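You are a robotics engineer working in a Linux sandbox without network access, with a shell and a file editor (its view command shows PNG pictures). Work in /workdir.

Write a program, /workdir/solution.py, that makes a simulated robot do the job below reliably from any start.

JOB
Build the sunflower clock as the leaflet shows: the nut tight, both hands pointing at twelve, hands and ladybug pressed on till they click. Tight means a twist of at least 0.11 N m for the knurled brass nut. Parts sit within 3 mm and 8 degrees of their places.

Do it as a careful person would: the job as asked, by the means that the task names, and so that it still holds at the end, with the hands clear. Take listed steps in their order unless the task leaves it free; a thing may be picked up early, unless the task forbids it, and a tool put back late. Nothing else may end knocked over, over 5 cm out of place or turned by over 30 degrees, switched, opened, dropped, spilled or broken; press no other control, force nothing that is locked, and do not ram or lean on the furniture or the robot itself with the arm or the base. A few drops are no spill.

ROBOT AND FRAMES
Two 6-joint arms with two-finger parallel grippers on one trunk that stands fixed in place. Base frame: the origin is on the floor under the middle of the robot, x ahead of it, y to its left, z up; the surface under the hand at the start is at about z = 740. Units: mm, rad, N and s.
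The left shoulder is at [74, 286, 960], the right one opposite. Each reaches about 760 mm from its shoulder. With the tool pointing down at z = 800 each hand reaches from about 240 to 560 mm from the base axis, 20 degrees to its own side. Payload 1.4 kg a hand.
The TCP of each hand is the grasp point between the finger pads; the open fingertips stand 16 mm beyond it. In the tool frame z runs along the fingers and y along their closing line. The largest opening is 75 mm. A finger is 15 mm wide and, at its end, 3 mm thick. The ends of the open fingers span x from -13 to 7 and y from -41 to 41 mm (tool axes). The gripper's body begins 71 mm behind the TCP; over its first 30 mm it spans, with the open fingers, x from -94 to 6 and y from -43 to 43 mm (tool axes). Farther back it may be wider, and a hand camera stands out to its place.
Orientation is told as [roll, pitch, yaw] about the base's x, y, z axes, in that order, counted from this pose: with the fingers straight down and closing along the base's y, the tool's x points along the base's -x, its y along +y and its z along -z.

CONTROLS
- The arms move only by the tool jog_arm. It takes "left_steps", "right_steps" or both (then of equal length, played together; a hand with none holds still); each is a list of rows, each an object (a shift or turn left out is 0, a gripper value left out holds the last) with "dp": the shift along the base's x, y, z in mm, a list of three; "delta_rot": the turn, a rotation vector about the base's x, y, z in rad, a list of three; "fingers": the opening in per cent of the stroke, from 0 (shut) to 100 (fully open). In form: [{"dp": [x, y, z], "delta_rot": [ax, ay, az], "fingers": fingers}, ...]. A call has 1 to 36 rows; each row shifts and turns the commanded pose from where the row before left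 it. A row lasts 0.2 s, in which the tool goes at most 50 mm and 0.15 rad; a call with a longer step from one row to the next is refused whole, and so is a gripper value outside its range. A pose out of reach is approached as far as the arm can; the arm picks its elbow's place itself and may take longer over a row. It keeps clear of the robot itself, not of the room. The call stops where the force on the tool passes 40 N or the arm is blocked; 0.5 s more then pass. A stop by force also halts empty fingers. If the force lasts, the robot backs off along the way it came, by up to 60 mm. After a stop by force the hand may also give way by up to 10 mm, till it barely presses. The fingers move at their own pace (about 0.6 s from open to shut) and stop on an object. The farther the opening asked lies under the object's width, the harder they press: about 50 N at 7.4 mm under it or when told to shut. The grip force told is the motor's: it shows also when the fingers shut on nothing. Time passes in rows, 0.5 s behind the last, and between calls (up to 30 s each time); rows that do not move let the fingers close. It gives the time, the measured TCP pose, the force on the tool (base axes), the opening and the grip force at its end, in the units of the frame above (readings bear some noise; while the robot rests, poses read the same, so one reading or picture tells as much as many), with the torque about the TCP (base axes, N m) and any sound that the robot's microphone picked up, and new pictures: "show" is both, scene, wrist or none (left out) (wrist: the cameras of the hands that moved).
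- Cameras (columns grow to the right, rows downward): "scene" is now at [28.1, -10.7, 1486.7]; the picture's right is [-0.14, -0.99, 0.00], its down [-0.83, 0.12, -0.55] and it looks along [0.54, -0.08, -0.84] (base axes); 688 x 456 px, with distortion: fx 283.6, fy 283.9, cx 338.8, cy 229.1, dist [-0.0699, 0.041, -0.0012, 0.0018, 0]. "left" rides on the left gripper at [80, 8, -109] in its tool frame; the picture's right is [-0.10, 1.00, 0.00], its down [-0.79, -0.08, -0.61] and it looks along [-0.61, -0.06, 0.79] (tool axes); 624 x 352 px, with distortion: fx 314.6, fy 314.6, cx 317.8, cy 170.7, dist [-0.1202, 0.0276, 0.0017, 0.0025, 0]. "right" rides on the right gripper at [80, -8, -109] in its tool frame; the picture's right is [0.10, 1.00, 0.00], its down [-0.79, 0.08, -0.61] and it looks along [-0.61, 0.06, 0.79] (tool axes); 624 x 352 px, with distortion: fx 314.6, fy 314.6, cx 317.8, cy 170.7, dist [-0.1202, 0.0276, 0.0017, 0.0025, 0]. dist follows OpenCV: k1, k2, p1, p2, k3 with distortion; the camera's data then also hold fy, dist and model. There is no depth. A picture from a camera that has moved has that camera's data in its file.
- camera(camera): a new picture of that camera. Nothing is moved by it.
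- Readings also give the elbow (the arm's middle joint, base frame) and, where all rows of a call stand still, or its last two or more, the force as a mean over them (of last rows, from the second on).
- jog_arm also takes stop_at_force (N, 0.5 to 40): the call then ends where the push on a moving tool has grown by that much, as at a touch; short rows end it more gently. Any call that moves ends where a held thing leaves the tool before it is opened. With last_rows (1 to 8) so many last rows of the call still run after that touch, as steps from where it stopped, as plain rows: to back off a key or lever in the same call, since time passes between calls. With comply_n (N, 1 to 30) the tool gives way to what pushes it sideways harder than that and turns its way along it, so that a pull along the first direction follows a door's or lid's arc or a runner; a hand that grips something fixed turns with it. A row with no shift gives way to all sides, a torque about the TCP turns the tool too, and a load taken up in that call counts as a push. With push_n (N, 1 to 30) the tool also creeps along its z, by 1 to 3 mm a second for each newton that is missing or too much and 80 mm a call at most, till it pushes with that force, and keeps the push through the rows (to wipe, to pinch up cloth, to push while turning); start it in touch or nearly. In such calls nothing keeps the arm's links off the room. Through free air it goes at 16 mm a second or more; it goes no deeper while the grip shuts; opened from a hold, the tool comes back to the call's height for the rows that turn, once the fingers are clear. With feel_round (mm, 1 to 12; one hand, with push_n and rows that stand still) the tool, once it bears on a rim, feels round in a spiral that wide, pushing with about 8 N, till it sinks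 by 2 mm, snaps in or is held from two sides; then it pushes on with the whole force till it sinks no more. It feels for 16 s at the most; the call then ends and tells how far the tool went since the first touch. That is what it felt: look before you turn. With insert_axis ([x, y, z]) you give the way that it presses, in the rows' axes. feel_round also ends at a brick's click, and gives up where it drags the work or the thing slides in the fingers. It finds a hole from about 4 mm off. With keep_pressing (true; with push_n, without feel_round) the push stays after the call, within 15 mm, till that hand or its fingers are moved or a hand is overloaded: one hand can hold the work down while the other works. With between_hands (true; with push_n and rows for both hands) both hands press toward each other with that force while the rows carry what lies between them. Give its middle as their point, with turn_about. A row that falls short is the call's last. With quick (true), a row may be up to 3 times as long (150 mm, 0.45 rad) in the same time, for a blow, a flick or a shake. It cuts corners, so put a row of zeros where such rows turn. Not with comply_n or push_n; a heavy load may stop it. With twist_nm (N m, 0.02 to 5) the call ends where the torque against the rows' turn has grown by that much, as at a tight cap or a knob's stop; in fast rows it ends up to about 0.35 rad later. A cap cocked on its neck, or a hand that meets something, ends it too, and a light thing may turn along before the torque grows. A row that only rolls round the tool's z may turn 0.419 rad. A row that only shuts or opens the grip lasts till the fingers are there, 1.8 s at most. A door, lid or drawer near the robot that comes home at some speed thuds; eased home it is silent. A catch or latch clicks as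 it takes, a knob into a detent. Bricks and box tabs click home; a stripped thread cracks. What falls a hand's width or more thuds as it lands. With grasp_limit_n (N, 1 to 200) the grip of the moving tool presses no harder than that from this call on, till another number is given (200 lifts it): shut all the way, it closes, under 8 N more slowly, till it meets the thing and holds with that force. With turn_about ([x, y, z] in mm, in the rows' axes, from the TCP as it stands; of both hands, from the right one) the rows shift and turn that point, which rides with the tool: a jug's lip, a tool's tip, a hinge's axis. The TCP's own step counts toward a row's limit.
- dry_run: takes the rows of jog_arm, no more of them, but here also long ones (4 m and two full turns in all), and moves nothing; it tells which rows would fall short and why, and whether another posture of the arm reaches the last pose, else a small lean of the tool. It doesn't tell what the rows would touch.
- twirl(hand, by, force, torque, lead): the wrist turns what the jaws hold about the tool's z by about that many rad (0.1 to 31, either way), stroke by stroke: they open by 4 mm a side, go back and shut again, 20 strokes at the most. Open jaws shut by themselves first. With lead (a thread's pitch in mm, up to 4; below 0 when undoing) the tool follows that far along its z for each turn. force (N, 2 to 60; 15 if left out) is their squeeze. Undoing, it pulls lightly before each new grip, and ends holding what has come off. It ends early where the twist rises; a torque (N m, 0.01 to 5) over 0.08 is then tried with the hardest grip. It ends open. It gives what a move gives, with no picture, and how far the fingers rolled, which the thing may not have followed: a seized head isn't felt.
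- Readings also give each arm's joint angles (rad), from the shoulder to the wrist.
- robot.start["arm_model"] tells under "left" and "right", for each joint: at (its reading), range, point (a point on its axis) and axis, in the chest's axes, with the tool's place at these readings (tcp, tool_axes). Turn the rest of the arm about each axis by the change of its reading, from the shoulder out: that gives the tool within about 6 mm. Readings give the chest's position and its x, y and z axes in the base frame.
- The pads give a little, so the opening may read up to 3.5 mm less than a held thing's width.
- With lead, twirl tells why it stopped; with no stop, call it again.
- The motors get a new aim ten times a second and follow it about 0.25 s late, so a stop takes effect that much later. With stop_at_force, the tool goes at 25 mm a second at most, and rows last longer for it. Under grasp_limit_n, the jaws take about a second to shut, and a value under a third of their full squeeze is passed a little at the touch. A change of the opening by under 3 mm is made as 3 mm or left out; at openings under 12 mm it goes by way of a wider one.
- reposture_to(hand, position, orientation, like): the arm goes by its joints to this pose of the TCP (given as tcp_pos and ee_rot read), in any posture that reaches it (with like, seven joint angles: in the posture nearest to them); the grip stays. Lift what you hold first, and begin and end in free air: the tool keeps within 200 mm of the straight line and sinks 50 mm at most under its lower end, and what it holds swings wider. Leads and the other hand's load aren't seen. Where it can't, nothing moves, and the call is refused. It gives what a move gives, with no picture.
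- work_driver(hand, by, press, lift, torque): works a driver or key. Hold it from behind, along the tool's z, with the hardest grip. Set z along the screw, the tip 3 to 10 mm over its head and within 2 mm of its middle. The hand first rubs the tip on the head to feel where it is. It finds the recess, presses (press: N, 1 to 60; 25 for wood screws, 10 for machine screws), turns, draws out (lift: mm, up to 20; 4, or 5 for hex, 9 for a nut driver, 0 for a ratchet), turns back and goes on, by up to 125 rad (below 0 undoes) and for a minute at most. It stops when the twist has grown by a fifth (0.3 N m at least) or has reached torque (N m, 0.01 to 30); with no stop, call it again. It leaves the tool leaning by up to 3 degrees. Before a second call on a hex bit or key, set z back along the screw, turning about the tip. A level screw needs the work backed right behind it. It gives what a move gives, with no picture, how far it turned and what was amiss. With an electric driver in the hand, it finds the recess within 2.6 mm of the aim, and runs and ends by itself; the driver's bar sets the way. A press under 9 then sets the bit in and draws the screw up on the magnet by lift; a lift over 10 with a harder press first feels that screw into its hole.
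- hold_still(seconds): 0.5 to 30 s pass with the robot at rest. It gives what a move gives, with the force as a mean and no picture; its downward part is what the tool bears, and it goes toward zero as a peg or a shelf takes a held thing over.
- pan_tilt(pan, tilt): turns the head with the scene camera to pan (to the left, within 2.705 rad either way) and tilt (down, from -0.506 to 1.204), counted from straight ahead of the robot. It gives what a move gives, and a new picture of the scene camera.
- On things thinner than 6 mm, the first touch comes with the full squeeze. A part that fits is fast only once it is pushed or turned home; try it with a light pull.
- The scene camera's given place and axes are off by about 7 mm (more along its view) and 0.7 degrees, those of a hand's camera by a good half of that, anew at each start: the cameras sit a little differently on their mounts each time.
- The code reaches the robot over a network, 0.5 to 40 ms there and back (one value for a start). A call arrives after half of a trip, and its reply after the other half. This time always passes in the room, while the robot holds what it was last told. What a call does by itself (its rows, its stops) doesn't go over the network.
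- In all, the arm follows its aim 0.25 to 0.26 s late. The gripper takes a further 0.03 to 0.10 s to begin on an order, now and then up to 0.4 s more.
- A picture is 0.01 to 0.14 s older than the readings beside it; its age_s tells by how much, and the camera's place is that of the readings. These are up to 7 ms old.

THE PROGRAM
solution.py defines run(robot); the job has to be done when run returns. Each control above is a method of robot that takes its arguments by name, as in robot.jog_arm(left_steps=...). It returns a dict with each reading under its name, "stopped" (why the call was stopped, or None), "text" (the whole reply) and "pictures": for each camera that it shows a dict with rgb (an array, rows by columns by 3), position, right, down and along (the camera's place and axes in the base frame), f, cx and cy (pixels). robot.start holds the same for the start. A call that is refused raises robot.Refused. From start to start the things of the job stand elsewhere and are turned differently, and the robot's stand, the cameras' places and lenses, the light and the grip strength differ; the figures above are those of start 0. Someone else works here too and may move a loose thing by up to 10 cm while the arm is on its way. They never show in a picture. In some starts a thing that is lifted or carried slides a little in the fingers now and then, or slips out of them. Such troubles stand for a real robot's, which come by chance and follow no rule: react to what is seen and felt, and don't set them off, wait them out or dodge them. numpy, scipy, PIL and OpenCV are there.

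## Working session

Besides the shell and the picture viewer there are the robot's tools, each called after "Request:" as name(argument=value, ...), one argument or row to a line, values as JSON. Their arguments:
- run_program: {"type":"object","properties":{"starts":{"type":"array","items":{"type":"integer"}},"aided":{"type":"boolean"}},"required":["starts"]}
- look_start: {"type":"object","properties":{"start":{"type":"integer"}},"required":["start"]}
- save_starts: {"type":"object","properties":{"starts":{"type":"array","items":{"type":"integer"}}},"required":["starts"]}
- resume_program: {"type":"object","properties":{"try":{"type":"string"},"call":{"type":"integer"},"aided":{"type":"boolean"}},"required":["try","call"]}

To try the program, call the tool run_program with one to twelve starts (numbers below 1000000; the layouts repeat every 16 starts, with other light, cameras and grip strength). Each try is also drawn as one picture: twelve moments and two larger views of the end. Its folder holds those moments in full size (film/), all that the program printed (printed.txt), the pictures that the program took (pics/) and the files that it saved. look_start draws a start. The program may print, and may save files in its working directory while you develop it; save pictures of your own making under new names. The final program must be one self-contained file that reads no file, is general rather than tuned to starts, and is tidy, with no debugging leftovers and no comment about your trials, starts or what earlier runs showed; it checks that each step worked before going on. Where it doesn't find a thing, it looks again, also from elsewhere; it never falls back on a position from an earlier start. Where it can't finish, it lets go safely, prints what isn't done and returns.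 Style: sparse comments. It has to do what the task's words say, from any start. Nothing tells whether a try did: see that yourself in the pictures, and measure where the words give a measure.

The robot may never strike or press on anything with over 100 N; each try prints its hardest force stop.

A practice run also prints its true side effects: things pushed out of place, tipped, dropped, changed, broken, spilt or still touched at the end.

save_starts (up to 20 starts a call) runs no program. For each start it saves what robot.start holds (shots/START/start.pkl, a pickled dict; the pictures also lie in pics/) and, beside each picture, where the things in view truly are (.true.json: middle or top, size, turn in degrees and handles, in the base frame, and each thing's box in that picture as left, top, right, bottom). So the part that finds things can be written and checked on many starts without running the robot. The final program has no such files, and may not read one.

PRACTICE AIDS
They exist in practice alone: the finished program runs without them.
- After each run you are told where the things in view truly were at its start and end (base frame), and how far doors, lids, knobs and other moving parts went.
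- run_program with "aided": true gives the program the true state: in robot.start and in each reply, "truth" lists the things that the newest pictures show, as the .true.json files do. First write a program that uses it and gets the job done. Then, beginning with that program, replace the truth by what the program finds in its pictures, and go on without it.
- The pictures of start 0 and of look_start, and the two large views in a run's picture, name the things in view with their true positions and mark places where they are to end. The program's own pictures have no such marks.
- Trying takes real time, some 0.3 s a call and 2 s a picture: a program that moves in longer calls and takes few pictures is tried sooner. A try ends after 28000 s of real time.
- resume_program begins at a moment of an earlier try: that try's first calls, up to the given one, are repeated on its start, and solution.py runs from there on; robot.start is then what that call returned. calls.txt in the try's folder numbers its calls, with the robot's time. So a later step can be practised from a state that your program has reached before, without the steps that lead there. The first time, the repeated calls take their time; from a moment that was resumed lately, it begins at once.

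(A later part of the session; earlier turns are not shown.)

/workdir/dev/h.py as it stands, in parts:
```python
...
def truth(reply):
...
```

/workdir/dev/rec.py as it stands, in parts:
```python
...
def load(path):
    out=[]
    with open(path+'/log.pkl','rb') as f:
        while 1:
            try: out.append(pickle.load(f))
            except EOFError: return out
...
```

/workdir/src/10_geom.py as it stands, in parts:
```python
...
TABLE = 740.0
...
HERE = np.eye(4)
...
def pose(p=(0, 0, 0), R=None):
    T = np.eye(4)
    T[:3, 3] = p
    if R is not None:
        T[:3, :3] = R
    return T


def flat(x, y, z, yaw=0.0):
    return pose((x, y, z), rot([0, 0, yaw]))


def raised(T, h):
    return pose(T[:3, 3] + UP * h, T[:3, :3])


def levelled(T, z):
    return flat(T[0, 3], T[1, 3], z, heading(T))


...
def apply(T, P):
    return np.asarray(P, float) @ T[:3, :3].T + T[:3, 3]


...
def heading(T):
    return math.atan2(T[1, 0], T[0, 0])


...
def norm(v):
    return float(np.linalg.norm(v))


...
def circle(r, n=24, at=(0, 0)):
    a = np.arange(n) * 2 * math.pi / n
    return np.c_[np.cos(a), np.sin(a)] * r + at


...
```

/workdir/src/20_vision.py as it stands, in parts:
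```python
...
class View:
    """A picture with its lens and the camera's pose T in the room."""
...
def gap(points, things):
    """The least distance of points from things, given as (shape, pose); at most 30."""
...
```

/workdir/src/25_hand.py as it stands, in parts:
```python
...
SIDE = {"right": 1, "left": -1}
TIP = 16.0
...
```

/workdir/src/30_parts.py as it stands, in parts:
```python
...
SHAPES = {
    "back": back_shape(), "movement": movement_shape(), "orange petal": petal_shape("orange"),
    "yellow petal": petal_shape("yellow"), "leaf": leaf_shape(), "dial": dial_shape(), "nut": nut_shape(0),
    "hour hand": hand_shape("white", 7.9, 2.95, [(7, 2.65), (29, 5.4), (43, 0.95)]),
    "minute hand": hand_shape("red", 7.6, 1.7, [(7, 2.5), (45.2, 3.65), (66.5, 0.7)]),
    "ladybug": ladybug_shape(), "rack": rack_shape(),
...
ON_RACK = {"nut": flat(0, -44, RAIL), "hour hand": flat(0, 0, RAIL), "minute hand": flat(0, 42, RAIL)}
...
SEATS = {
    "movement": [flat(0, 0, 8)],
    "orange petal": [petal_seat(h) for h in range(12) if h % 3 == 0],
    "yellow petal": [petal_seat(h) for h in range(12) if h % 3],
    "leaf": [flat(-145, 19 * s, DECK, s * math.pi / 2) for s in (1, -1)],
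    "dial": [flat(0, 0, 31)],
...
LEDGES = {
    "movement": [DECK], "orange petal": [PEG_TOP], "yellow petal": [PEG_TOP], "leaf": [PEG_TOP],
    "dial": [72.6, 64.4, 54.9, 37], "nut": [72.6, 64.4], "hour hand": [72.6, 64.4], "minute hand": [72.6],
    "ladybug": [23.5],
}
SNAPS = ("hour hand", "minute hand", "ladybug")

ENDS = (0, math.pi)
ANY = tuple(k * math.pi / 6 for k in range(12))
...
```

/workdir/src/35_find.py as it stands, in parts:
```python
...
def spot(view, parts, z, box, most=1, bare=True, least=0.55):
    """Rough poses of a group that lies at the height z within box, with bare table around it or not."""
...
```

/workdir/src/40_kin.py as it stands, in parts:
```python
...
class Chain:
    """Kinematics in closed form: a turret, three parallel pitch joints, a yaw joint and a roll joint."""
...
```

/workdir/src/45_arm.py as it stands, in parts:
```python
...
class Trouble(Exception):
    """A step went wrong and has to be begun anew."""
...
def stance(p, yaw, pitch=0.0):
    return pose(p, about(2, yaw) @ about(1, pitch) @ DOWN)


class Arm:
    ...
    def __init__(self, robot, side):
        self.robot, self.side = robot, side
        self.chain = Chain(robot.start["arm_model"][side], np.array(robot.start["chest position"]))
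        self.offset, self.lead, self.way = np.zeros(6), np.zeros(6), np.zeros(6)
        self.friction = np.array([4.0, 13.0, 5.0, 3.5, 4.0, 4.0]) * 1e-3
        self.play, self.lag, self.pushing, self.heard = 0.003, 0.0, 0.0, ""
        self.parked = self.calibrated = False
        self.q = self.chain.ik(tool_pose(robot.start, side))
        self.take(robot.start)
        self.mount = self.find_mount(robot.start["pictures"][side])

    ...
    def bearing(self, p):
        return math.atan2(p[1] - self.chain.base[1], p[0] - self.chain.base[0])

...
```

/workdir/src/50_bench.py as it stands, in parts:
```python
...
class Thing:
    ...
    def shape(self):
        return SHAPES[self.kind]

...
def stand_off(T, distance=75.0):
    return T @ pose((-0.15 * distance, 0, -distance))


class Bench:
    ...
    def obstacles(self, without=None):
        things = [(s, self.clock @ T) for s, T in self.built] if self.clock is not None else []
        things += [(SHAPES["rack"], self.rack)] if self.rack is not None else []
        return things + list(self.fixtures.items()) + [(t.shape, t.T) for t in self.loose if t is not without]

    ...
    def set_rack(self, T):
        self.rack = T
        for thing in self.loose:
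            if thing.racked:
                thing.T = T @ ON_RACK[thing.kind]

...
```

```bash
cd /workdir && cat dev/x.py dev/e2.py dev/rec.py dev/t18.py dev/off.py dev/sh.py dev/z.py; ls runs runs/020*
```

```text
import sys,time;sys.path.insert(0,'/workdir/dev');from rec import Rec
np.set_printoptions(precision=2,suppress=True,linewidth=170)
DEG=np.array([1,1,1,57.3,57.3,57.3]);I4=np.eye(4)
def level(T,z): return flat(T[0,3],T[1,3],z,heading(T))
def truth(reply):
    out=[]
    for t in reply['truth']:
        n=t['name'];c=t['centre'];y=math.radians(t['yaw'])
        k=[k for k in ('back','movement','orange petal','yellow petal','leaf','dial') if k in n][0]
        if k=='back': T=flat(c[0],c[1],740,y+math.pi/2)@flat(48.5,0,0)
        elif k in('movement','dial'): T=flat(c[0],c[1],740+24*(k=='dial'),y+math.pi/2)
        else: T=flat(c[0],c[1],740,y)@flat(-24 if k=='leaf' else -21.5,0,0)
        out.append((k,T))
    return out
def aimed(arm,tgt,yaw,pitch,dist,roll=0,off=0.15):
    T=stance([0,0,0],yaw,pitch,roll);a=np.arctan2(0.61,0.79)-off
    T[:3,3]=np.array(tgt)-T[:3,:3]@np.array([-np.sin(a),0,np.cos(a)])*dist-T[:3,:3]@arm.mount[:3,3];return T
def calibrate(arm,B):
    obs=[];c=B[:3,3];az=math.atan2(*(c-arm.chain.base)[1::-1])
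    for yaw,pitch,dist in((0,-.3,290),(-.9,-.2,260),(0,0.1,230),(1.0,-.2,260),(0,-.55,260)):
        T=aimed(arm,c,az+yaw,pitch,dist)
        if arm.slack(T)<.02: print('skip');continue
        arm.swing(T,show=True);v=arm.view()
        f=fit(v,[(SHAPES['back'],I4)],inv(v.T)@B,[20,20,20,.1,.1,.1],v.hand,reaches=(30,20,14,10,8,5,3,2,2))
        print('%.2f %d'%(f.share,f.count),untwist(inv(B)@v.T@f.T)*DEG)
        if not f.good(): continue
        obs.append((arm.joints-arm.offset,arm.mount@f.T))
        sig=np.r_[[.03]*6,10,10,.1]
        def res(x): return np.r_[np.concatenate([untwist(inv(B0@flat(x[6],x[7],0,x[8]))@arm.chain.fk(q+x[:6])@T)/[1.5,1.5,.8,.004,.004,.004] for q,T in obs]),x/sig]
        if len(obs)==1: B0=B
        r=least_squares(res,np.zeros(9),x_scale=sig);arm.offset=r.x[:6];B=B0@flat(r.x[6],r.x[7],0,r.x[8])
    print(arm.offset*1e3,r.x[6:],r.cost);return B
def grasp(x,z,yaw,pitch):
    R=stance([0,0,0],yaw,pitch)[:3,:3]
    return pose(np.array([x,0,z+6*abs(math.sin(pitch))])-R@[0,0,TIP],R)
def up(T,h): return flat(0,0,h)@T
def see(arm,kind,T,z=740,reaches=(12,8,5,3,2,2),sig=[8,8,3,.01,.01,.2]):
    v=arm.view();f=fit(v,[(SHAPES[kind],I4)],inv(v.T)@T,sig,v.hand,reaches=reaches)
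    print(' see %s %.2f %d'%(kind,f.share,f.count),untwist(inv(T)@v.T@f.T)*DEG,'z %.1f'%((v.T@f.T)[2,3]-z))
    return v.T@f.T
def inhand(arm,kind,H,others=()):
    v=arm.view();f=fit(v,[(SHAPES[kind],I4)],inv(arm.mount)@H,[2,2,2,.03,.03,.05],v.hand+list(others),reaches=(8,5,3,2,2))
    print(' hand %.2f %d'%(f.share,f.count),untwist(inv(H)@arm.mount@f.T)*DEG,'w',arm.width,'F',arm.force)
    return arm.mount@f.T
def pick(arm,kind,T,G,w,z=740,hs=(45,18,0)):
    arm.swing(up(T@G,90),opening=w+20)
    for h in hs:
        arm.line(up(T@G,h),show=True);T=see(arm,kind,T,z)
    print(' off',untwist(inv(T@G)@arm.T)*DEG)
    H=inv(arm.T)@T;arm.grip(w-12,show=True);H=inhand(arm,kind,H)
    arm.line(up(arm.T,70),show=True);return inhand(arm,kind,H)
def both(arm,kind,H,B,group,S,reaches=(8,5,3,2,2)):
    v=arm.view();t=time.time()
    f=fit(v,group,inv(v.T)@B,[4,4,3,.015,.015,.02],v.hand+[(SHAPES[kind],inv(arm.mount)@H)],reaches=reaches)
    g=fit(v,[(SHAPES[kind],I4)],inv(arm.mount)@H,[1,1,1,.01,.01,.02],v.hand+[(s,f.T@a) for s,a in group],reaches=(5,3,2,2))
    E=untwist(inv(f.T@S)@g.T)
    print('  back %.2f %d'%(f.share,f.count),untwist(inv(B)@v.T@f.T)*DEG,'held %.2f'%g.share,untwist(inv(H)@arm.mount@g.T)*DEG,'ERR',E*DEG,'F',arm.force,'%.1fs'%(time.time()-t))
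    return arm.mount@g.T,v.T@f.T,E

def choose(arm,T,S,x,z,yaws,pitches=(0,-.2,-.35,-.5)):
    best=None
    for p in pitches:
        for y in yaws:
            G=grasp(x,z,y,p);s=min(arm.slack(up(P@G,h)) for P in(T,S) for h in(0,70))
            if best is None or min(s,.15)+.1*p>best[0]: best=(min(s,.15)+.1*p,y,p,s,G)
    print('choose',best[1:4]);return best[4]
def say(r,side='right'): print('   >',{k:v for k,v in r.items() if k not in('pictures','truth','text') and not any(w in k for w in('left' if side=='right' else 'right','chest','head','elbow','joint'))})
def servo(A,kind,H,B,group,S,h,tol=.5,n=5):
    for i in range(n):
        A.line(up(B@S@inv(H),h),step=10,show=True);H,B,E=both(A,kind,H,B,group,S)
        if norm(E[:2])<tol: break
    return H,B
def lower(A,kind,H,B,group,S,hs,**kw):
    for h in hs:
        A.line(up(B@S@inv(H),h),step=2,show=True,free=False,**kw);H,B,E=both(A,kind,H,B,group,S)
        if A.reply['stopped'] or 'sound' in A.reply['text']: say(A.reply)
    return H,B
def release(A,kind,B,S,w):
    A.grip(w,show=True);see(A,kind,B@S,(B@S)[2,3]);A.line(up(A.T,40),show=True);see(A,kind,B@S,(B@S)[2,3]);A.line(up(A.T,50))
import rec
def resume(robot,run):
    log=rec.load('/workdir/runs/'+run);now=robot.start;robot=Rec(robot);robot.start=rec.unpack(log[0][4])
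    L=Arm(robot,'left');A=Arm(robot,'right');L.take(now);A.take(now)
    st=[o for n,t,name,kw,o in log if name=='note'][-1];A.offset=st[0];return robot,L,A,st
def tr(r,*names): print('   truth',[(t['name'][-8:],t['centre'],t['yaw'],t['tilt'],t['foot_top_z']) for t in r.get('truth',[]) if any(n in t['name'] for n in names)])
def arc(A,P,a,dz=0,step=.14,**kw):
    """P: frame on the axis; from the pose A should have (P@G) turn by a"""
    C,T=P;n=math.ceil(abs(a)/step)
    return A.follow([A.chain.ik(C@flat(0,0,dz*s,a*s)@inv(C)@T) for s in np.arange(1,n+1)/n],**kw)
def seeback(A,B,group):
    v=A.view();f=fit(v,group,inv(v.T)@B,[4,4,3,.015,.015,.03],v.hand);print('  back %.2f %d'%(f.share,f.count),untwist(inv(B)@v.T@f.T)*DEG,'tool',untwist(inv(v.T@f.T)@A.T)[:3]);return v.T@f.T
def nutz(A,B,z):
    v=A.view();f=fit(v,[(SHAPES['nut'],I4)],inv(v.T)@B@flat(0,0,z),[.5,.5,3,.005,.005,.005],v.hand+[(SHAPES['movement'],inv(v.T)@B@flat(0,0,8))],reaches=(5,3,2,2));E=untwist(inv(B)@v.T@f.T);print('  nut %.2f %d'%(f.share,f.count),E[:3]);return E[2]
BASE=None
def extra(r): return {k:v for k,v in r.items() if not any(k.startswith(w) for w in('left_','right_','chest','head','pictures','truth','text','stopped')) and k!='t' and 'allow' not in k}
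def pressing(A,kind,H,B,group,S,forces):
    f0=0
    for f in forces:
        T=A.T;E=inv(B@S)@T@H;goal=B@S@flat(0,0,max(0,E[2,3]-2))@inv(H)
        A.follow([A.chain.ik(goal)]*6,free=False,push=np.r_[np.linspace(f0,f,5)[1:],f,f],show=True);f0=f
        print(' press',f,extra(A.reply),A.reply['stopped'],'M',A.reply['right_moment']);H,B,E=both(A,kind,H,B,group,S)
    A.follow([A.chain.ik(B@S@flat(0,0,E[2])@inv(H))]*4,free=False,push=np.linspace(f0,0,5)[1:],show=True);H,B,E=both(A,kind,H,B,group,S)
    return H,B

import sys,time;sys.path.insert(0,'/workdir/dev');from rec import Rec
np.set_printoptions(precision=2,suppress=True,linewidth=170)
DEG=np.array([1,1,1,57.3,57.3,57.3]);I4=np.eye(4)
def level(T,z): return flat(T[0,3],T[1,3],z,heading(T))
def truth(reply):
    out=[]
    for t in reply['truth']:
        n=t['name'];c=t['centre'];y=math.radians(t['yaw'])
        k=[k for k in ('back','movement','orange petal','yellow petal','leaf','dial') if k in n][0]
        if k=='back': T=flat(c[0],c[1],740,y+math.pi/2)@flat(48.5,0,0)
        elif k in('movement','dial'): T=flat(c[0],c[1],740+24*(k=='dial'),y+math.pi/2)
        else: T=flat(c[0],c[1],740,y)@flat(-24 if k=='leaf' else -21.5,0,0)
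        out.append((k,T))
    return out
def aimed(arm,tgt,yaw,pitch,dist,roll=0,off=0.15):
    T=stance([0,0,0],yaw,pitch,roll);a=np.arctan2(0.61,0.79)-off
    T[:3,3]=np.array(tgt)-T[:3,:3]@np.array([-np.sin(a),0,np.cos(a)])*dist-T[:3,:3]@arm.mount[:3,3];return T
def calibrate(arm,B):
    obs=[];c=B[:3,3];az=math.atan2(*(c-arm.chain.base)[1::-1])
    for yaw,pitch,dist in((0,-.3,290),(-.9,-.2,260),(0,0.1,230),(1.0,-.2,260),(0,-.55,260)):
        T=aimed(arm,c,az+yaw,pitch,dist)
        if arm.slack(T)<.02: print('skip');continue
        arm.swing(T,show=True);v=arm.view()
        f=fit(v,[(SHAPES['back'],I4)],inv(v.T)@B,[20,20,20,.1,.1,.1],v.hand,reaches=(30,20,14,10,8,5,3,2,2))
        print('%.2f %d'%(f.share,f.count),untwist(inv(B)@v.T@f.T)*DEG)
        if not f.good(): continue
        obs.append((arm.joints-arm.offset,arm.mount@f.T))
        sig=np.r_[[.03]*6,10,10,.1]
        def res(x): return np.r_[np.concatenate([untwist(inv(B0@flat(x[6],x[7],0,x[8]))@arm.chain.fk(q+x[:6])@T)/[1.5,1.5,.8,.004,.004,.004] for q,T in obs]),x/sig]
        if len(obs)==1: B0=B
        r=least_squares(res,np.zeros(9),x_scale=sig);arm.offset=r.x[:6];B=B0@flat(r.x[6],r.x[7],0,r.x[8])
    print(arm.offset*1e3,r.x[6:],r.cost);return B
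def grasp(x,z,yaw,pitch):
    R=stance([0,0,0],yaw,pitch)[:3,:3]
    return pose(np.array([x,0,z+6*abs(math.sin(pitch))])-R@[0,0,TIP],R)
def up(T,h): return flat(0,0,h)@T
def see(arm,kind,T,z=740,reaches=(12,8,5,3,2,2),sig=[8,8,3,.01,.01,.2]):
    v=arm.view();f=fit(v,[(SHAPES[kind],I4)],inv(v.T)@T,sig,v.hand,reaches=reaches)
    print(' see %s %.2f %d'%(kind,f.share,f.count),untwist(inv(T)@v.T@f.T)*DEG,'z %.1f'%((v.T@f.T)[2,3]-z))
    return v.T@f.T
def inhand(arm,kind,H,others=()):
    v=arm.view();f=fit(v,[(SHAPES[kind],I4)],inv(arm.mount)@H,[2,2,2,.03,.03,.05],v.hand+list(others),reaches=(8,5,3,2,2))
    print(' hand %.2f %d'%(f.share,f.count),untwist(inv(H)@arm.mount@f.T)*DEG,'w',arm.width,'F',arm.force)
    return arm.mount@f.T
def pick(arm,kind,T,G,w,z=740,hs=(45,18,0)):
    arm.swing(up(T@G,90),opening=w+20)
    for h in hs:
        arm.line(up(T@G,h),show=True);T=see(arm,kind,T,z)
    print(' off',untwist(inv(T@G)@arm.T)*DEG)
    H=inv(arm.T)@T;arm.grip(w-12,show=True);H=inhand(arm,kind,H)
    arm.line(up(arm.T,70),show=True);return inhand(arm,kind,H)
def both(arm,kind,H,B,group,S,reaches=(8,5,3,2,2)):
    v=arm.view();t=time.time()
    f=fit(v,group,inv(v.T)@B,[4,4,3,.015,.015,.02],v.hand+[(SHAPES[kind],inv(arm.mount)@H)],reaches=reaches)
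    g=fit(v,[(SHAPES[kind],I4)],inv(arm.mount)@H,[1,1,1,.01,.01,.02],v.hand+[(s,f.T@a) for s,a in group],reaches=(5,3,2,2))
    E=untwist(inv(f.T@S)@g.T)
    print('  back %.2f %d'%(f.share,f.count),untwist(inv(B)@v.T@f.T)*DEG,'held %.2f'%g.share,untwist(inv(H)@arm.mount@g.T)*DEG,'ERR',E*DEG,'F',arm.force,'%.1fs'%(time.time()-t))
    return arm.mount@g.T,v.T@f.T,E

def choose(arm,T,S,x,z,yaws,pitches=(0,-.2,-.35,-.5)):
    best=None
    for p in pitches:
        for y in yaws:
            G=grasp(x,z,y,p);s=min(arm.slack(up(P@G,h)) for P in(T,S) for h in(0,70))
            if best is None or min(s,.15)+.1*p>best[0]: best=(min(s,.15)+.1*p,y,p,s,G)
    print('choose',best[1:4]);return best[4]
def say(r,side='right'): print('   >',{k:v for k,v in r.items() if k not in('pictures','truth','text') and not any(w in k for w in('left' if side=='right' else 'right','chest','head','elbow','joint'))})
def servo(A,kind,H,B,group,S,h,tol=.5,n=5):
    for i in range(n):
        A.line(up(B@S@inv(H),h),step=10,show=True);H,B,E=both(A,kind,H,B,group,S)
        if norm(E[:2])<tol: break
    return H,B
def lower(A,kind,H,B,group,S,hs,**kw):
    for h in hs:
        A.line(up(B@S@inv(H),h),step=2,show=True,free=False,**kw);H,B,E=both(A,kind,H,B,group,S)
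        if A.reply['stopped'] or 'sound' in A.reply['text']: say(A.reply)
    return H,B
def release(A,kind,B,S,w):
    A.grip(w,show=True);see(A,kind,B@S,(B@S)[2,3]);A.line(up(A.T,40),show=True);see(A,kind,B@S,(B@S)[2,3]);A.line(up(A.T,50))
import rec
def resume(robot,run):
    log=rec.load('/workdir/runs/'+run);now=robot.start;robot=Rec(robot);robot.start=rec.unpack(log[0][4])
    L=Arm(robot,'left');A=Arm(robot,'right');L.take(now);A.take(now)
    st=[o for n,t,name,kw,o in log if name=='note'][-1];A.offset=st[0];return robot,L,A,st
def tr(r,*names): print('   truth',[(t['name'][-8:],t['centre'],t['yaw'],t['tilt'],t['foot_top_z']) for t in r.get('truth',[]) if any(n in t['name'] for n in names)])
def arc(A,P,a,dz=0,step=.14,**kw):
    """P: frame on the axis; from the pose A should have (P@G) turn by a"""
    C,T=P;n=math.ceil(abs(a)/step)
    return A.follow([A.chain.ik(C@flat(0,0,dz*s,a*s)@inv(C)@T) for s in np.arange(1,n+1)/n],**kw)
def seeback(A,B,group):
    v=A.view();f=fit(v,group,inv(v.T)@B,[4,4,3,.015,.015,.03],v.hand);print('  back %.2f %d'%(f.share,f.count),untwist(inv(B)@v.T@f.T)*DEG,'tool',untwist(inv(v.T@f.T)@A.T)[:3]);return v.T@f.T
def nutz(A,B,z):
    v=A.view();f=fit(v,[(SHAPES['nut'],I4)],inv(v.T)@B@flat(0,0,z),[.5,.5,3,.005,.005,.005],v.hand+[(SHAPES['movement'],inv(v.T)@B@flat(0,0,8))],reaches=(5,3,2,2));E=untwist(inv(B)@v.T@f.T);print('  nut %.2f %d'%(f.share,f.count),E[:3]);return E[2]
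BASE=None
def extra(r): return {k:v for k,v in r.items() if not any(k.startswith(w) for w in('left_','right_','chest','head','pictures','truth','text','stopped')) and k!='t' and 'allow' not in k}
def pressing(A,kind,H,B,group,S,forces):
    f0=0
    for f in forces:
        T=A.T;E=inv(B@S)@T@H;goal=B@S@flat(0,0,max(0,E[2,3]-2))@inv(H)
        A.follow([A.chain.ik(goal)]*6,free=False,push=np.r_[np.linspace(f0,f,5)[1:],f,f],show=True);f0=f
        print(' press',f,extra(A.reply),A.reply['stopped'],'M',A.reply['right_moment']);H,B,E=both(A,kind,H,B,group,S)
    A.follow([A.chain.ik(B@S@flat(0,0,E[2])@inv(H))]*4,free=False,push=np.linspace(f0,0,5)[1:],show=True);H,B,E=both(A,kind,H,B,group,S)
    return H,B
def run(robot):
    A=Arm(robot,'right');T=A.T;print(np.array(robot.start['arm_model']['right']['point'])[:2],A.chain.low,A.chain.high)
    def ok(G):
        r=robot.dry_run(right_steps=[{'dp':(G[:3,3]-T[:3,3]).tolist(),'delta_rot':rotvec(G[:3,:3]@T[:3,:3].T).tolist()}]);return 'every row' in r['text'],r['text']
    for y,z,yaw,pitch in((-100,760,0,0),(-100,800,0,0),(-100,840,0,0),(-100,760,0,-.3),(-100,800,0,-.3),(-100,840,0,-.3),(-100,760,0,.3),(-100,760,1.57,0),(-100,800,1.57,0),(-100,760,2.6,0),(-100,760,-.8,0),(-420,760,0,0),(-420,760,0,-.3),(0,760,.8,0),(0,880,.8,0)):
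        lo,hi=140,332;why=''
        for i in range(6):
            m=(lo+hi)/2;good,t=ok(stance((m,y,z),yaw,pitch))
            if good: hi=m
            else: lo=m;why=t
        print(y,z,yaw,pitch,'x',hi,'%.2f'%A.slack(stance((lo,y,z),yaw,pitch)),why[42:90])
import pickle,time,cv2,numpy as np
class Rec:
    def __init__(s,r):
        s._r=r;s.start=r.start;s.Refused=r.Refused;s.f=open('log.pkl','wb');s.tag='';s.n=0;s.extra=None;s.save('start',{},r.start)
    def save(s,name,kw,o):
        o=dict(o);o['pictures']={k:{**p,'rgb':cv2.imencode('.png',p['rgb'],[16,1])[1]} for k,p in o.get('pictures',{}).items()}
        pickle.dump((s.n,s.tag,name,kw,o),s.f);s.f.flush()
    def note(s,what,x): pickle.dump((s.n,s.tag,'note',what,x),s.f)
    def __getattr__(s,name):
        fn=getattr(s._r,name)
        def call(**kw):
            o=fn(**kw);s.n+=1;s.save(name,kw,o);return o
        return call
def load(path):
    out=[]
    with open(path+'/log.pkl','rb') as f:
        while 1:
            try: out.append(pickle.load(f))
            except EOFError: return out
def unpack(o):
    return {**o,'pictures':{k:{**p,'rgb':cv2.imdecode(p['rgb'],1)} for k,p in o['pictures'].items()}}
exec(open('/workdir/dev/off.py').read())
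for k in map(int,sys.argv[1:]):
    st=pickle.load(open('shots/%d/start.pkl'%k,'rb'))
    class R: start=st
    J=Planner(R);th=truth({'truth':(lambda j:j if isinstance(j,list) else j['things'])(json.load(open('shots/%d/pics/000_scene.true.json'%k)))})
    J.clock=[T for n,T in th if n=='back'][0];J.loose=[Thing(n,T) for n,T in th if n!='back'];v=View(st['pictures']['scene'])
    J.loose+=[Thing('ladybug',T) for T in spot(v,[(SHAPES['ladybug'],HERE)],TABLE,BENCH,least=.7)]
    for T in spot(v,[(SHAPES['rack'],HERE)]+[(SHAPES[n],U) for n,U in ON_RACK.items()],TABLE,BENCH): J.loose+=[Thing(n,HERE,True) for n in ON_RACK];J.set_rack(T)
    J.ground=np.vstack([apply(T,s.corners)[:,:2] for s,T in J.obstacles()]);line='%d r=%.0f h=%.0f:'%(k,norm((J.clock[:3,3]-J.arms[0].chain.base)[:2]),heading(J.clock)*57.3);t0=time.time()
    rad=lambda t:min(norm((t.middle-a.chain.base)[:2]) for a in J.arms)
    for kind in SEATS:
        line+=' |'
        for s in J.open[kind]:
            if not J.puts(kind,s): line+=' NOSEAT(%s %.0f)'%(kind[:3],heading(s)*57.3)
        for it in range(40):
            if not J.open[kind]: break
            try: t,way,seat,T=J.plan(kind)
            except Trouble as e: line+=' -';break
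            if way is None: line+=' DRAG%.0f'%rad(t);b=min((a.chain.base for a in J.arms),key=lambda b:norm((t.middle-b)[:2]));t.T[:2,3]-=unit((t.middle-b)[:2])*100;continue
            for a in J.arms: a.parked=a is not way[0]
            line+=' '+(way[0].side[0].upper() if seat is not None else way[0].side[0])+('%.0f'%(-10*way[1]) if way[1] else '')
            if seat is None: t.T=T;t.racked=False
            else: J.loose.remove(t);J.built.append((t.shape,seat));J.open[kind]=[s for s in J.open[kind] if s is not seat]
    print(line,'%.0fs'%(time.time()-t0))
import glob,pickle,json,sys,os
for f in sorted(glob.glob('/workdir/src/[0-9]*.py'))+['/workdir/dev/h.py']: exec(compile(open(f).read(),f,'exec'))
exec('def draw'+open('/workdir/dev/v.py').read().split('def draw')[1].split('def bundle')[0])
# sh.py run first last [step] [cols] [scale]: tile the pictures of calls
import sys,glob;sys.path.insert(0,'/workdir/dev');import rec,cv2,numpy as np
d=glob.glob('/workdir/runs/%03d_*'%int(sys.argv[1]))[0];L=rec.load(d)
spec=sys.argv[2];cols=int(sys.argv[3]) if len(sys.argv)>3 else 3;sc=float(sys.argv[4]) if len(sys.argv)>4 else 1
want=set()
for s in spec.split(','):
    a=list(map(int,s.split(':')));want|=set(range(a[0],a[1]+1,*a[2:])) if len(a)>1 else {a[0]}
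ims=[]
for n,tag,name,kw,o in L:
    if name=='note' or n not in want: continue
    for k,p in rec.unpack(o)['pictures'].items():
        im=p['rgb'][:,:,::-1].copy()
        if k!='scene': im=cv2.rotate(im,1)
        if len(sys.argv)>5 and k!='scene': im=im[int(sys.argv[5]):,130:494]
        im=cv2.resize(im,None,fx=sc,fy=sc,interpolation=cv2.INTER_CUBIC if sc>1 else cv2.INTER_AREA)
        cv2.putText(im,'%d %s %s'%(n,k[0],tag),(4,16),0,.55,(0,255,255),2);ims.append(im)
h=max(i.shape[0] for i in ims);w=max(i.shape[1] for i in ims)
ims=[cv2.copyMakeBorder(i,0,h-i.shape[0],0,w-i.shape[1],0) for i in ims]
while len(ims)%cols: ims.append(np.zeros_like(ims[0]))
cv2.imwrite('/workdir/view/s.png',np.vstack([np.hstack(ims[k:k+cols]) for k in range(0,len(ims),cols)]))
# z.py run scale gain call:x,y,r ... (x,y in the rotated picture)
import sys,glob;sys.path.insert(0,'/workdir/dev');import rec,cv2,numpy as np
d=glob.glob('/workdir/runs/%03d_*'%int(sys.argv[1]))[0];L={n:o for n,t,name,kw,o in rec.load(d) if name!='note'};sc=float(sys.argv[2]);g=float(sys.argv[3]);ims=[]
for s in sys.argv[4:]:
    n,r=s.split(':');x,y,r=map(int,r.split(','));k,p=list(rec.unpack(L[int(n)])['pictures'].items())[0]
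    im=p['rgb'][:,:,::-1];im=im if k=='scene' else cv2.rotate(im,1);im=cv2.copyMakeBorder(im,r,r,r,r,0)[y:y+2*r,x:x+2*r]
    im=(255*(im/255.)**g).astype(np.uint8);im=cv2.resize(im,None,fx=sc,fy=sc,interpolation=cv2.INTER_CUBIC);cv2.putText(im,n,(4,16),0,.55,(0,255,255),2);ims.append(im)
cols=max(1,1600//ims[0].shape[1])
while len(ims)%cols and len(ims)>cols: ims.append(np.zeros_like(ims[0]))
cv2.imwrite('/workdir/view/s.png',np.vstack([np.hstack(ims[k:k+cols]) for k in range(0,len(ims),cols)]))
runs:
002_start1
003_start5
004_start4
005_start4
006_start4
007_start4
008_start4
009_start4
010_start4
011_start4
012_start4
013_start4
014_start4
015_start4
016_start4
017_start4
018_start16
018_start17
018_start18
018_start19
019_start20
020_start20

runs/020_start20:
calls.txt
film
film.png
pics
printed.txt
solution.py
```

View /workdir/start0/pics/000_scene.png

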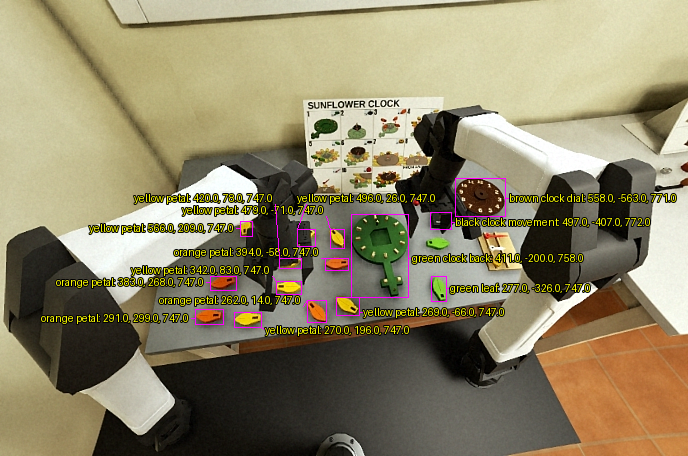

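```bash
cd /workdir && cat > dev/t19.py <<'E'
exec(open('/workdir/dev/off.py').read())
ims=[]
COL={'back':(0,100,0),'movement':(0,0,0),'orange petal':(0,120,255),'yellow petal':(0,220,230),'leaf':(0,220,0),'dial':(20,60,120),'ladybug':(0,0,255),'rack':(120,170,210)}
for k in range(16):
    st=pickle.load(open('shots/%d/start.pkl'%k,'rb'))
    class R: start=st
    th=truth({'truth':(lambda j:j if isinstance(j,list) else j['things'])(json.load(open('shots/%d/pics/000_scene.true.json'%k)))})
    v=View(st['pictures']['scene'])
    th+=[('ladybug',T) for T in spot(v,[(SHAPES['ladybug'],HERE)],TABLE,BENCH,least=.7)]
    th+=[('rack',T) for T in spot(v,[(SHAPES['rack'],HERE)]+[(SHAPES[n],U) for n,U in ON_RACK.items()],TABLE,BENCH)]
    s=.33;im=np.full((int(700*s),int(1300*s),3),235,np.uint8)
    px=lambda P:np.c_[(550-P[:,1])*s,(800-P[:,0])*s].round().astype(np.int32)
    for side in('left','right'):
        c=Chain(st['arm_model'][side],np.array(st['chest position']))
        for r in(500,600): cv2.polylines(im,[px(circle(r,90,c.base[:2]))],True,(200,160,160) if r==500 else (160,160,220),1)
    for n,T in th:
        for b in SHAPES[n].blocks[:3]: cv2.fillConvexPoly(im,cv2.convexHull(px(apply(T,b))),COL[n])
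    cv2.putText(im,str(k),(4,16),0,.55,(0,0,0),2);cv2.rectangle(im,(0,0),im.shape[1::-1],(0,0,0));ims.append(im)
cv2.imwrite('view/s.png',np.vstack([np.hstack(ims[k:k+4]) for k in range(0,16,4)]))
print(c.base,c.low,c.high,c.shoulder,c.links,c.tool)
E
python dev/t19.py
```

```text
[  60.  -300.2    0. ] [-2.6 -1.5  0.  -1.5  0.  -2.1] [3.  2.1 3.1 1.5 3.1 2.1] (959.9+20.041955735952428j) [264. -0.1j 245.-59.9j  74. -0.j ] [[  1.    0.    0.   44. ]
 [ -0.    1.    0.    0. ]
 [ -0.   -0.    1.  166.3]
 [  0.    0.    0.    1. ]]
```

View /workdir/view/s.png

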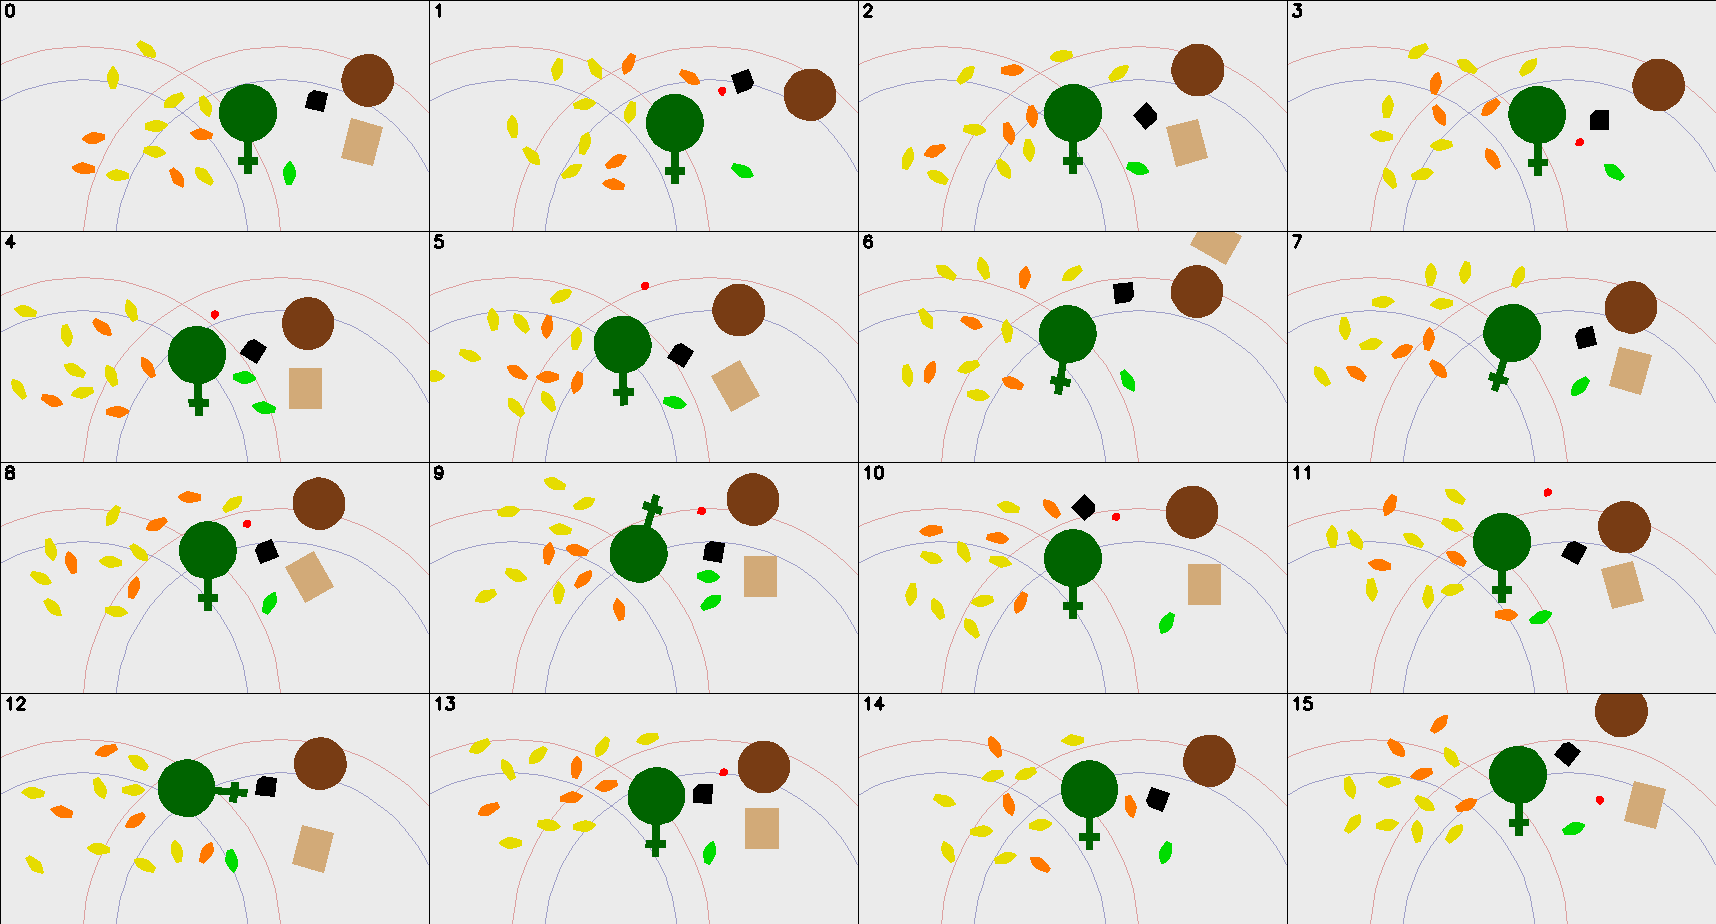

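```bash
cd /workdir && python - <<'E'
import re
p='src/30_parts.py';s=open(p).read()
i=s.index('ENDS = (0, math.pi)')
s=s[:i]+'''ENDS, SIDES = (0, math.pi), (math.pi / 2, -math.pi / 2)
ANY = tuple(k * math.pi / 6 for k in range(12))
ALONG = tuple(a + b for a in ENDS for b in (0, 0.55, -0.55))


def holds(yaws, x, z, width):
    """For each heading to take a part by: where the fingertips go (along x, above the underside) and its width there."""
    return dict.fromkeys(yaws, (x, z, width))


PETAL_HOLDS = {**holds(ENDS, 25, 2.5, 33), **holds(SIDES, 21.25, 2.5, 66.3)}
HOLDS = {
    "movement": holds(ANY[::3], 0, 10.5, 56.4), "orange petal": PETAL_HOLDS, "yellow petal": PETAL_HOLDS,
    "leaf": {**holds(ENDS, 26, 2.5, 36), **holds(SIDES, 24.05, 2.5, 68.3)}, "dial": holds(ANY, 0, 7, 41.5),
    "nut": holds(ANY, 0, 2.5, 25.7), "hour hand": holds(ALONG, 0, 2, 15.8), "minute hand": holds(ALONG, 0, 2, 15.5),
    "ladybug": holds(ALONG, 0, 1.5, 21),
}
'''
open(p,'w').write(s)
E
cat > src/60_plan.py <<'E'


# ---------------------------------------------------------------- choosing a way

PITCHES = (0.0, -0.2, -0.35, -0.5, -0.63, -0.75, -0.85, 0.25)
DETOUR = 0.6


@functools.lru_cache(maxsize=None)
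def hold(kind, pitch, yaw):
    """The tool's pose in the frame of the part that it takes."""
    x, z, _ = HOLDS[kind][yaw]
    R = stance((0, 0, 0), yaw, pitch)[:3, :3]
    anchor = 4 if pitch < 0 else -2 if pitch > 0 else 0
    return pose(np.array([x, 0, z + 3 * abs(math.sin(pitch))]) - R @ [anchor, 0, TIP], R)


def foremost(scores, n=4):
    """The best few ways of each arm."""
    ranked = sorted(scores, key=scores.get, reverse=True)
    return [way for side in SIDE for way in [w for w in ranked if w[0].side == side][:n]]


class Planner(Bench):
    """A way is (arm, pitch, yaw): the tool's lean about its closing line, and its heading on the part."""

    def rate(self, kind, T, way, things, lift=50):
        """How well a way serves for the part at the pose T; None if it doesn't."""
        arm, pitch, yaw = way
        U, width = T @ hold(kind, pitch, yaw), HOLDS[kind][yaw][2]
        slack = arm.slack(U, width + 16)
        if slack > 0.012:
            slack = min(slack, arm.slack(raised(U, lift)), arm.slack(stand_off(U), width + 16))
        if slack <= 0.012:
            return None
        points = arm.points(width + 8)
        if apply(U, points[-18:])[:, 2].min() < TABLE + 6:
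            return None
        room = min(gap(apply(V, points), things) for V in (U, stand_off(U, 20)))
        if room < 0.5:
            return None
        awkward = 0.1 * abs(math.sin(yaw)) * (kind in SNAPS) + 0.1 * (width > 60)
        return 2.5 * min(slack - 0.08, 0) + 0.04 * min(room - 5, 0) - 0.5 * pitch ** 2 - 0.1 * abs(pitch) - awkward

    def ways(self, kind):
        return list(itertools.product(self.arms, PITCHES, HOLDS[kind]))

    def takes(self, thing, T, ways=None):
        things = [(s, U) for s, U in self.obstacles(thing) if norm((U - T)[:2, 3]) < s.radius + 200]
        rated = ((way, self.rate(thing.kind, T, way, things)) for way in ways or self.ways(thing.kind))
        return {way: score for way, score in rated if score is not None}

    def puts(self, kind, seat, clock, things):
        if kind == "nut":
            spans = {(arm, pitch): np.ptp(self.stroke(arm, pitch, clock)) for arm in self.arms for pitch in PITCHES}
            return {way: 0.15 * min(spans[way[:2]] - 2.5, 0) - 2 * way[1] ** 2 for way in self.ways(kind) if spans[way[:2]] > 0.5}
        lift = LEDGES[kind][0] - seat[2, 3] + 25
        rated = ((way, self.rate(kind, clock @ seat, way, things, lift)) for way in self.ways(kind))
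        return {way: score - 1.5 * way[1] ** 2 for way, score in rated if score is not None}

    def stroke(self, arm, pitch, clock):
        """The widest span of headings through which the arm can turn the nut."""
        seat, G = levelled(clock, TABLE) @ SEATS["nut"][0], hold("nut", pitch, 0)
        yaws = arm.bearing(seat[:3, 3]) + np.arange(-2.2, 2.21, 0.1)
        free = [all(arm.slack(flat(*seat[:3, 3], a) @ raised(G, h)) > 0.035 for h in (0, 35)) for a in yaws]
        spans = [[a for a, _ in group] for ok, group in itertools.groupby(zip(yaws, free), lambda pair: pair[1]) if ok]
        widest = max(spans, key=len, default=[0])
        return widest[0], widest[-1]

    def room(self, P, things):
        """How far points of the plane are from the things, and from the end of the table's known part."""
        walls = ConvexHull(self.ground).equations
        room = -(P @ walls[:, :2].T + walls[:, 2]).max(1)
        for shape, T in things:
            for block in shape.blocks:
                walls = ConvexHull(apply(T, block)[:, :2]).equations
                room = np.minimum(room, (P @ walls[:, :2].T + walls[:, 2]).max(1))
        return room

    def places(self, thing):
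        """Points of the table that have room for the thing's middle, the nearest to the clock first."""
        x, y = np.meshgrid(np.arange(250, 620, 20.0), np.arange(-560, 500, 20.0))
        P, size = np.c_[x.ravel(), y.ravel()], thing.shape.bound
        room = self.room(P, self.obstacles(thing) + [(SHAPES[k], self.clock @ s) for k in self.open for s in self.open[k]])
        order = np.argsort(np.hypot(*(P - [380, self.clock[1, 3]]).T) - 4 * np.minimum(room, size + 30))
        return [P[k] for k in order if room[k] > size + 4]

    def relay(self, thing, takes, puts):
        """The score of a way and a pose on the table to bring the thing to, from where one of the puts can take it."""
        options = []
        for n, place in enumerate(self.places(thing)):
            if len({k for *_, k in options}) > 7:
                break
            for yaw in ANY:
                T = flat(*place, TABLE, yaw) @ pose(-thing.shape.middle * [1, 1, 0])
                there = self.takes(thing, T, foremost(takes))
                onward = self.takes(thing, T, foremost(puts)) if there else None
                if onward:
                    way = max(there, key=lambda w: there[w] + takes[w])
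                    score = 0.3 * there[way] + takes[way] + max(onward[w] + puts[w] for w in onward) - 0.002 * n
                    options.append((score - DETOUR, way, T, n))
        return max(options, key=lambda option: option[0], default=(-9, None, None, 0))[:3]

    def plan(self, kind):
        """The next move for this kind: the thing, a seat, a way to take it, and a pose on the table if it goes by one."""
        things, seats = [t for t in self.loose if t.kind == kind], self.open[kind]
        if not things:
            raise Trouble("no %s is to be seen" % kind)
        takes = [self.takes(t, t.T) for t in things]
        puts = [self.puts(kind, s, self.clock, self.obstacles()) for s in seats]
        direct = [[max(((a[w] + b[w], w) for w in a if w in b), key=lambda pair: pair[0], default=(-9, None))
                   for b in puts] for a in takes]
        relayed = np.add.outer(*([max(a.values(), default=-3) for a in rated] for rated in (takes, puts))) - DETOUR
        worth = np.maximum(relayed, [[score for score, _ in row] for row in direct])

        def urge(pair):
            i, j = pair
            way = direct[i][j][1] if worth[i, j] > relayed[i, j] else max(takes[i], key=takes[i].get, default=None)
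            return worth[i, j] + (way is not None and 0.6 * (not way[0].parked))

        i, j = max(zip(*linear_sum_assignment(-worth)), key=urge)
        score, way = direct[i][j]
        if takes[i] and puts[j] and score < relayed[i, j]:
            other, carry, T = self.relay(things[i], takes[i], puts[j])
            if other > score:
                return things[i], seats[j], carry, T
        return things[i], seats[j], way, None
E
cat > dev/t18.py <<'E'
exec(open('/workdir/dev/off.py').read())
for k in map(int,sys.argv[1:]):
    st=pickle.load(open('shots/%d/start.pkl'%k,'rb'))
    class R: start=st
    J=Planner(R);th=truth({'truth':(lambda j:j if isinstance(j,list) else j['things'])(json.load(open('shots/%d/pics/000_scene.true.json'%k)))})
    J.clock=[T for n,T in th if n=='back'][0];J.loose=[Thing(n,T) for n,T in th if n!='back'];v=View(st['pictures']['scene'])
    J.loose+=[Thing('ladybug',T) for T in spot(v,[(SHAPES['ladybug'],HERE)],TABLE,BENCH,least=.7)]
    for T in spot(v,[(SHAPES['rack'],HERE)]+[(SHAPES[n],U) for n,U in ON_RACK.items()],TABLE,(190,600,-740,-300)): J.loose+=[Thing(n,HERE,True) for n in ON_RACK];J.set_rack(T)
    J.ground=np.vstack([apply(T,s.corners)[:,:2] for s,T in J.obstacles()]);line='%d r=%.0f h=%.0f:'%(k,norm((J.clock[:3,3]-J.arms[0].chain.base)[:2]),heading(J.clock)*57.3);t0=time.time()
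    rad=lambda t:min(norm((t.middle-a.chain.base)[:2]) for a in J.arms)
    for kind in SEATS:
        line+=' |'
        for it in range(40):
            if not J.open[kind]: break
            try: t,seat,way,T=J.plan(kind)
            except Trouble as e: line+=' -';break
            if not J.puts(kind,seat,J.clock,J.obstacles()): line+=' NOSEAT';J.loose.remove(t);J.open[kind]=[s for s in J.open[kind] if s is not seat];continue
            if way is None: line+=' DRAG%.0f%s'%(rad(t),'t' if J.takes(t,t.T) else '');J.loose.remove(t);J.open[kind]=[s for s in J.open[kind] if s is not seat];J.built.append((t.shape,seat));continue
            for a in J.arms: a.parked=a is not way[0]
            line+=' '+(way[0].side[0].upper() if T is None else way[0].side[0])+('%.0f'%(-10*way[1]) if way[1] else '')+'x'*(HOLDS[kind][way[2]][2]>60)
            if T is not None: t.T=T;t.racked=False
            else: J.loose.remove(t);J.built.append((t.shape,seat));J.open[kind]=[s for s in J.open[kind] if s is not seat]
    print(line,'%.0fs'%(time.time()-t0))
E
(python dev/t18.py 0 1 2 3 4 5 6 7 > /tmp/a.txt 2>&1 & python dev/t18.py 8 9 10 11 12 13 14 15 > /tmp/b.txt 2>&1; wait); cat /tmp/a.txt /tmp/b.txt
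```

```text
0 r=412 h=0: | R | R R2 l R l R | R R2 R2 R2 R4 L4 l2 R2 l6x R2 | R - | R-2 | R | R | R | - 7s
1 r=383 h=0: | R2 | R R2 R2 r6 R | R R R2 R-2 r6 R L4 L4 l R | R - | R-2 | - | - | - | r2 R 6s
2 r=447 h=0: | R | R2 L2 L2 l5x Rx | R R R4 L2 Lx L4x l R2 r6x Rx | R - | R4 | R | R | R | - 5s
3 r=404 h=1: | R | R R2 R4 l4 R | R2 R2 R-2 L4 L-2x l R l6 R2 l6x R2 | R - | R-2 | - | - | - | r R 7s
4 r=445 h=2: | R | Rx R4 L L | L L L L L L-2 L5 - | R R | R | R | R | R | R4 4s
5 r=478 h=1: | R | R L L R5 | L L L Lx L-2 L-2 l2 R L6 | R - | R | R2 | R | R | r6 L 5s
6 r=480 h=-9: | r4 R2 | R4 L L2 l8 R | R4 L2 L2 L-2 L5x l6x R2 l8 R4 DRAG644 | R - | R5 | R2 | R | R | - 4s
7 r=464 h=-17: | R | R2 L-2x l r6x R4 R4 | L2 L4 l R2 l-2 R2 l4x R l8 R r8x R4 l8 R4 | R - | R4 | R | R | R | - 6s
8 r=523 h=0: | R | l R L4x l6 R DRAG693 | L2 Lx l R l R L5x l5 R4x R8x l R6 | R - | R6 | R4 | R4 | R4 | r5 R 7s
9 r=512 h=163: | R2 | R5 L2 l R L5x | L2 L-2 L4 l5x R L6x l8x R DRAG654 - | R6x NOSEAT | r8 R | R2 | R | R-2 | R8 5s
10 r=492 h=0: | r8 R | R L4x L4x DRAG657 | L2 L2 l l-2 R R R-2x R5 L5x l8x R4 | R - | r6 R | R2 | R2 | R2 | r5 R 6s
11 r=538 h=0: | R-2 | R R6 l6 R L5x | L4 L4 R4 R6 l4 R L6x l8x R4x l5x R6 | R - | R5 | R4 | R4 | R4 | r8 R 4s
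12 r=536 h=85: | R4 | R L L2 l5x R6 | Rx L L2 L2 L4x R4x R6 l R5x | R - | R4 | R4 | R5 | R5 | - 4s
13 r=458 h=-1: | R | l R l4 R L5 l R4 | R2 L4 L4 l R r6x R l2 R4 L5x l6 R4 | R - | R4 | R | R | R2 | R 8s
14 r=474 h=0: | R | R R R4 l6 R4 | R R L4 L4 l5 R r6x R4 l l R4 R4 | R - | R5 | - | - | - | - 5s
15 r=516 h=1: | R5 | R l2 R l6 R-2 DRAG681 | R R5 l R l R l R l R-2 l R5 l6x R6 | R - | DRAG706 | R2 | R4 | R4 | r R 9s
```

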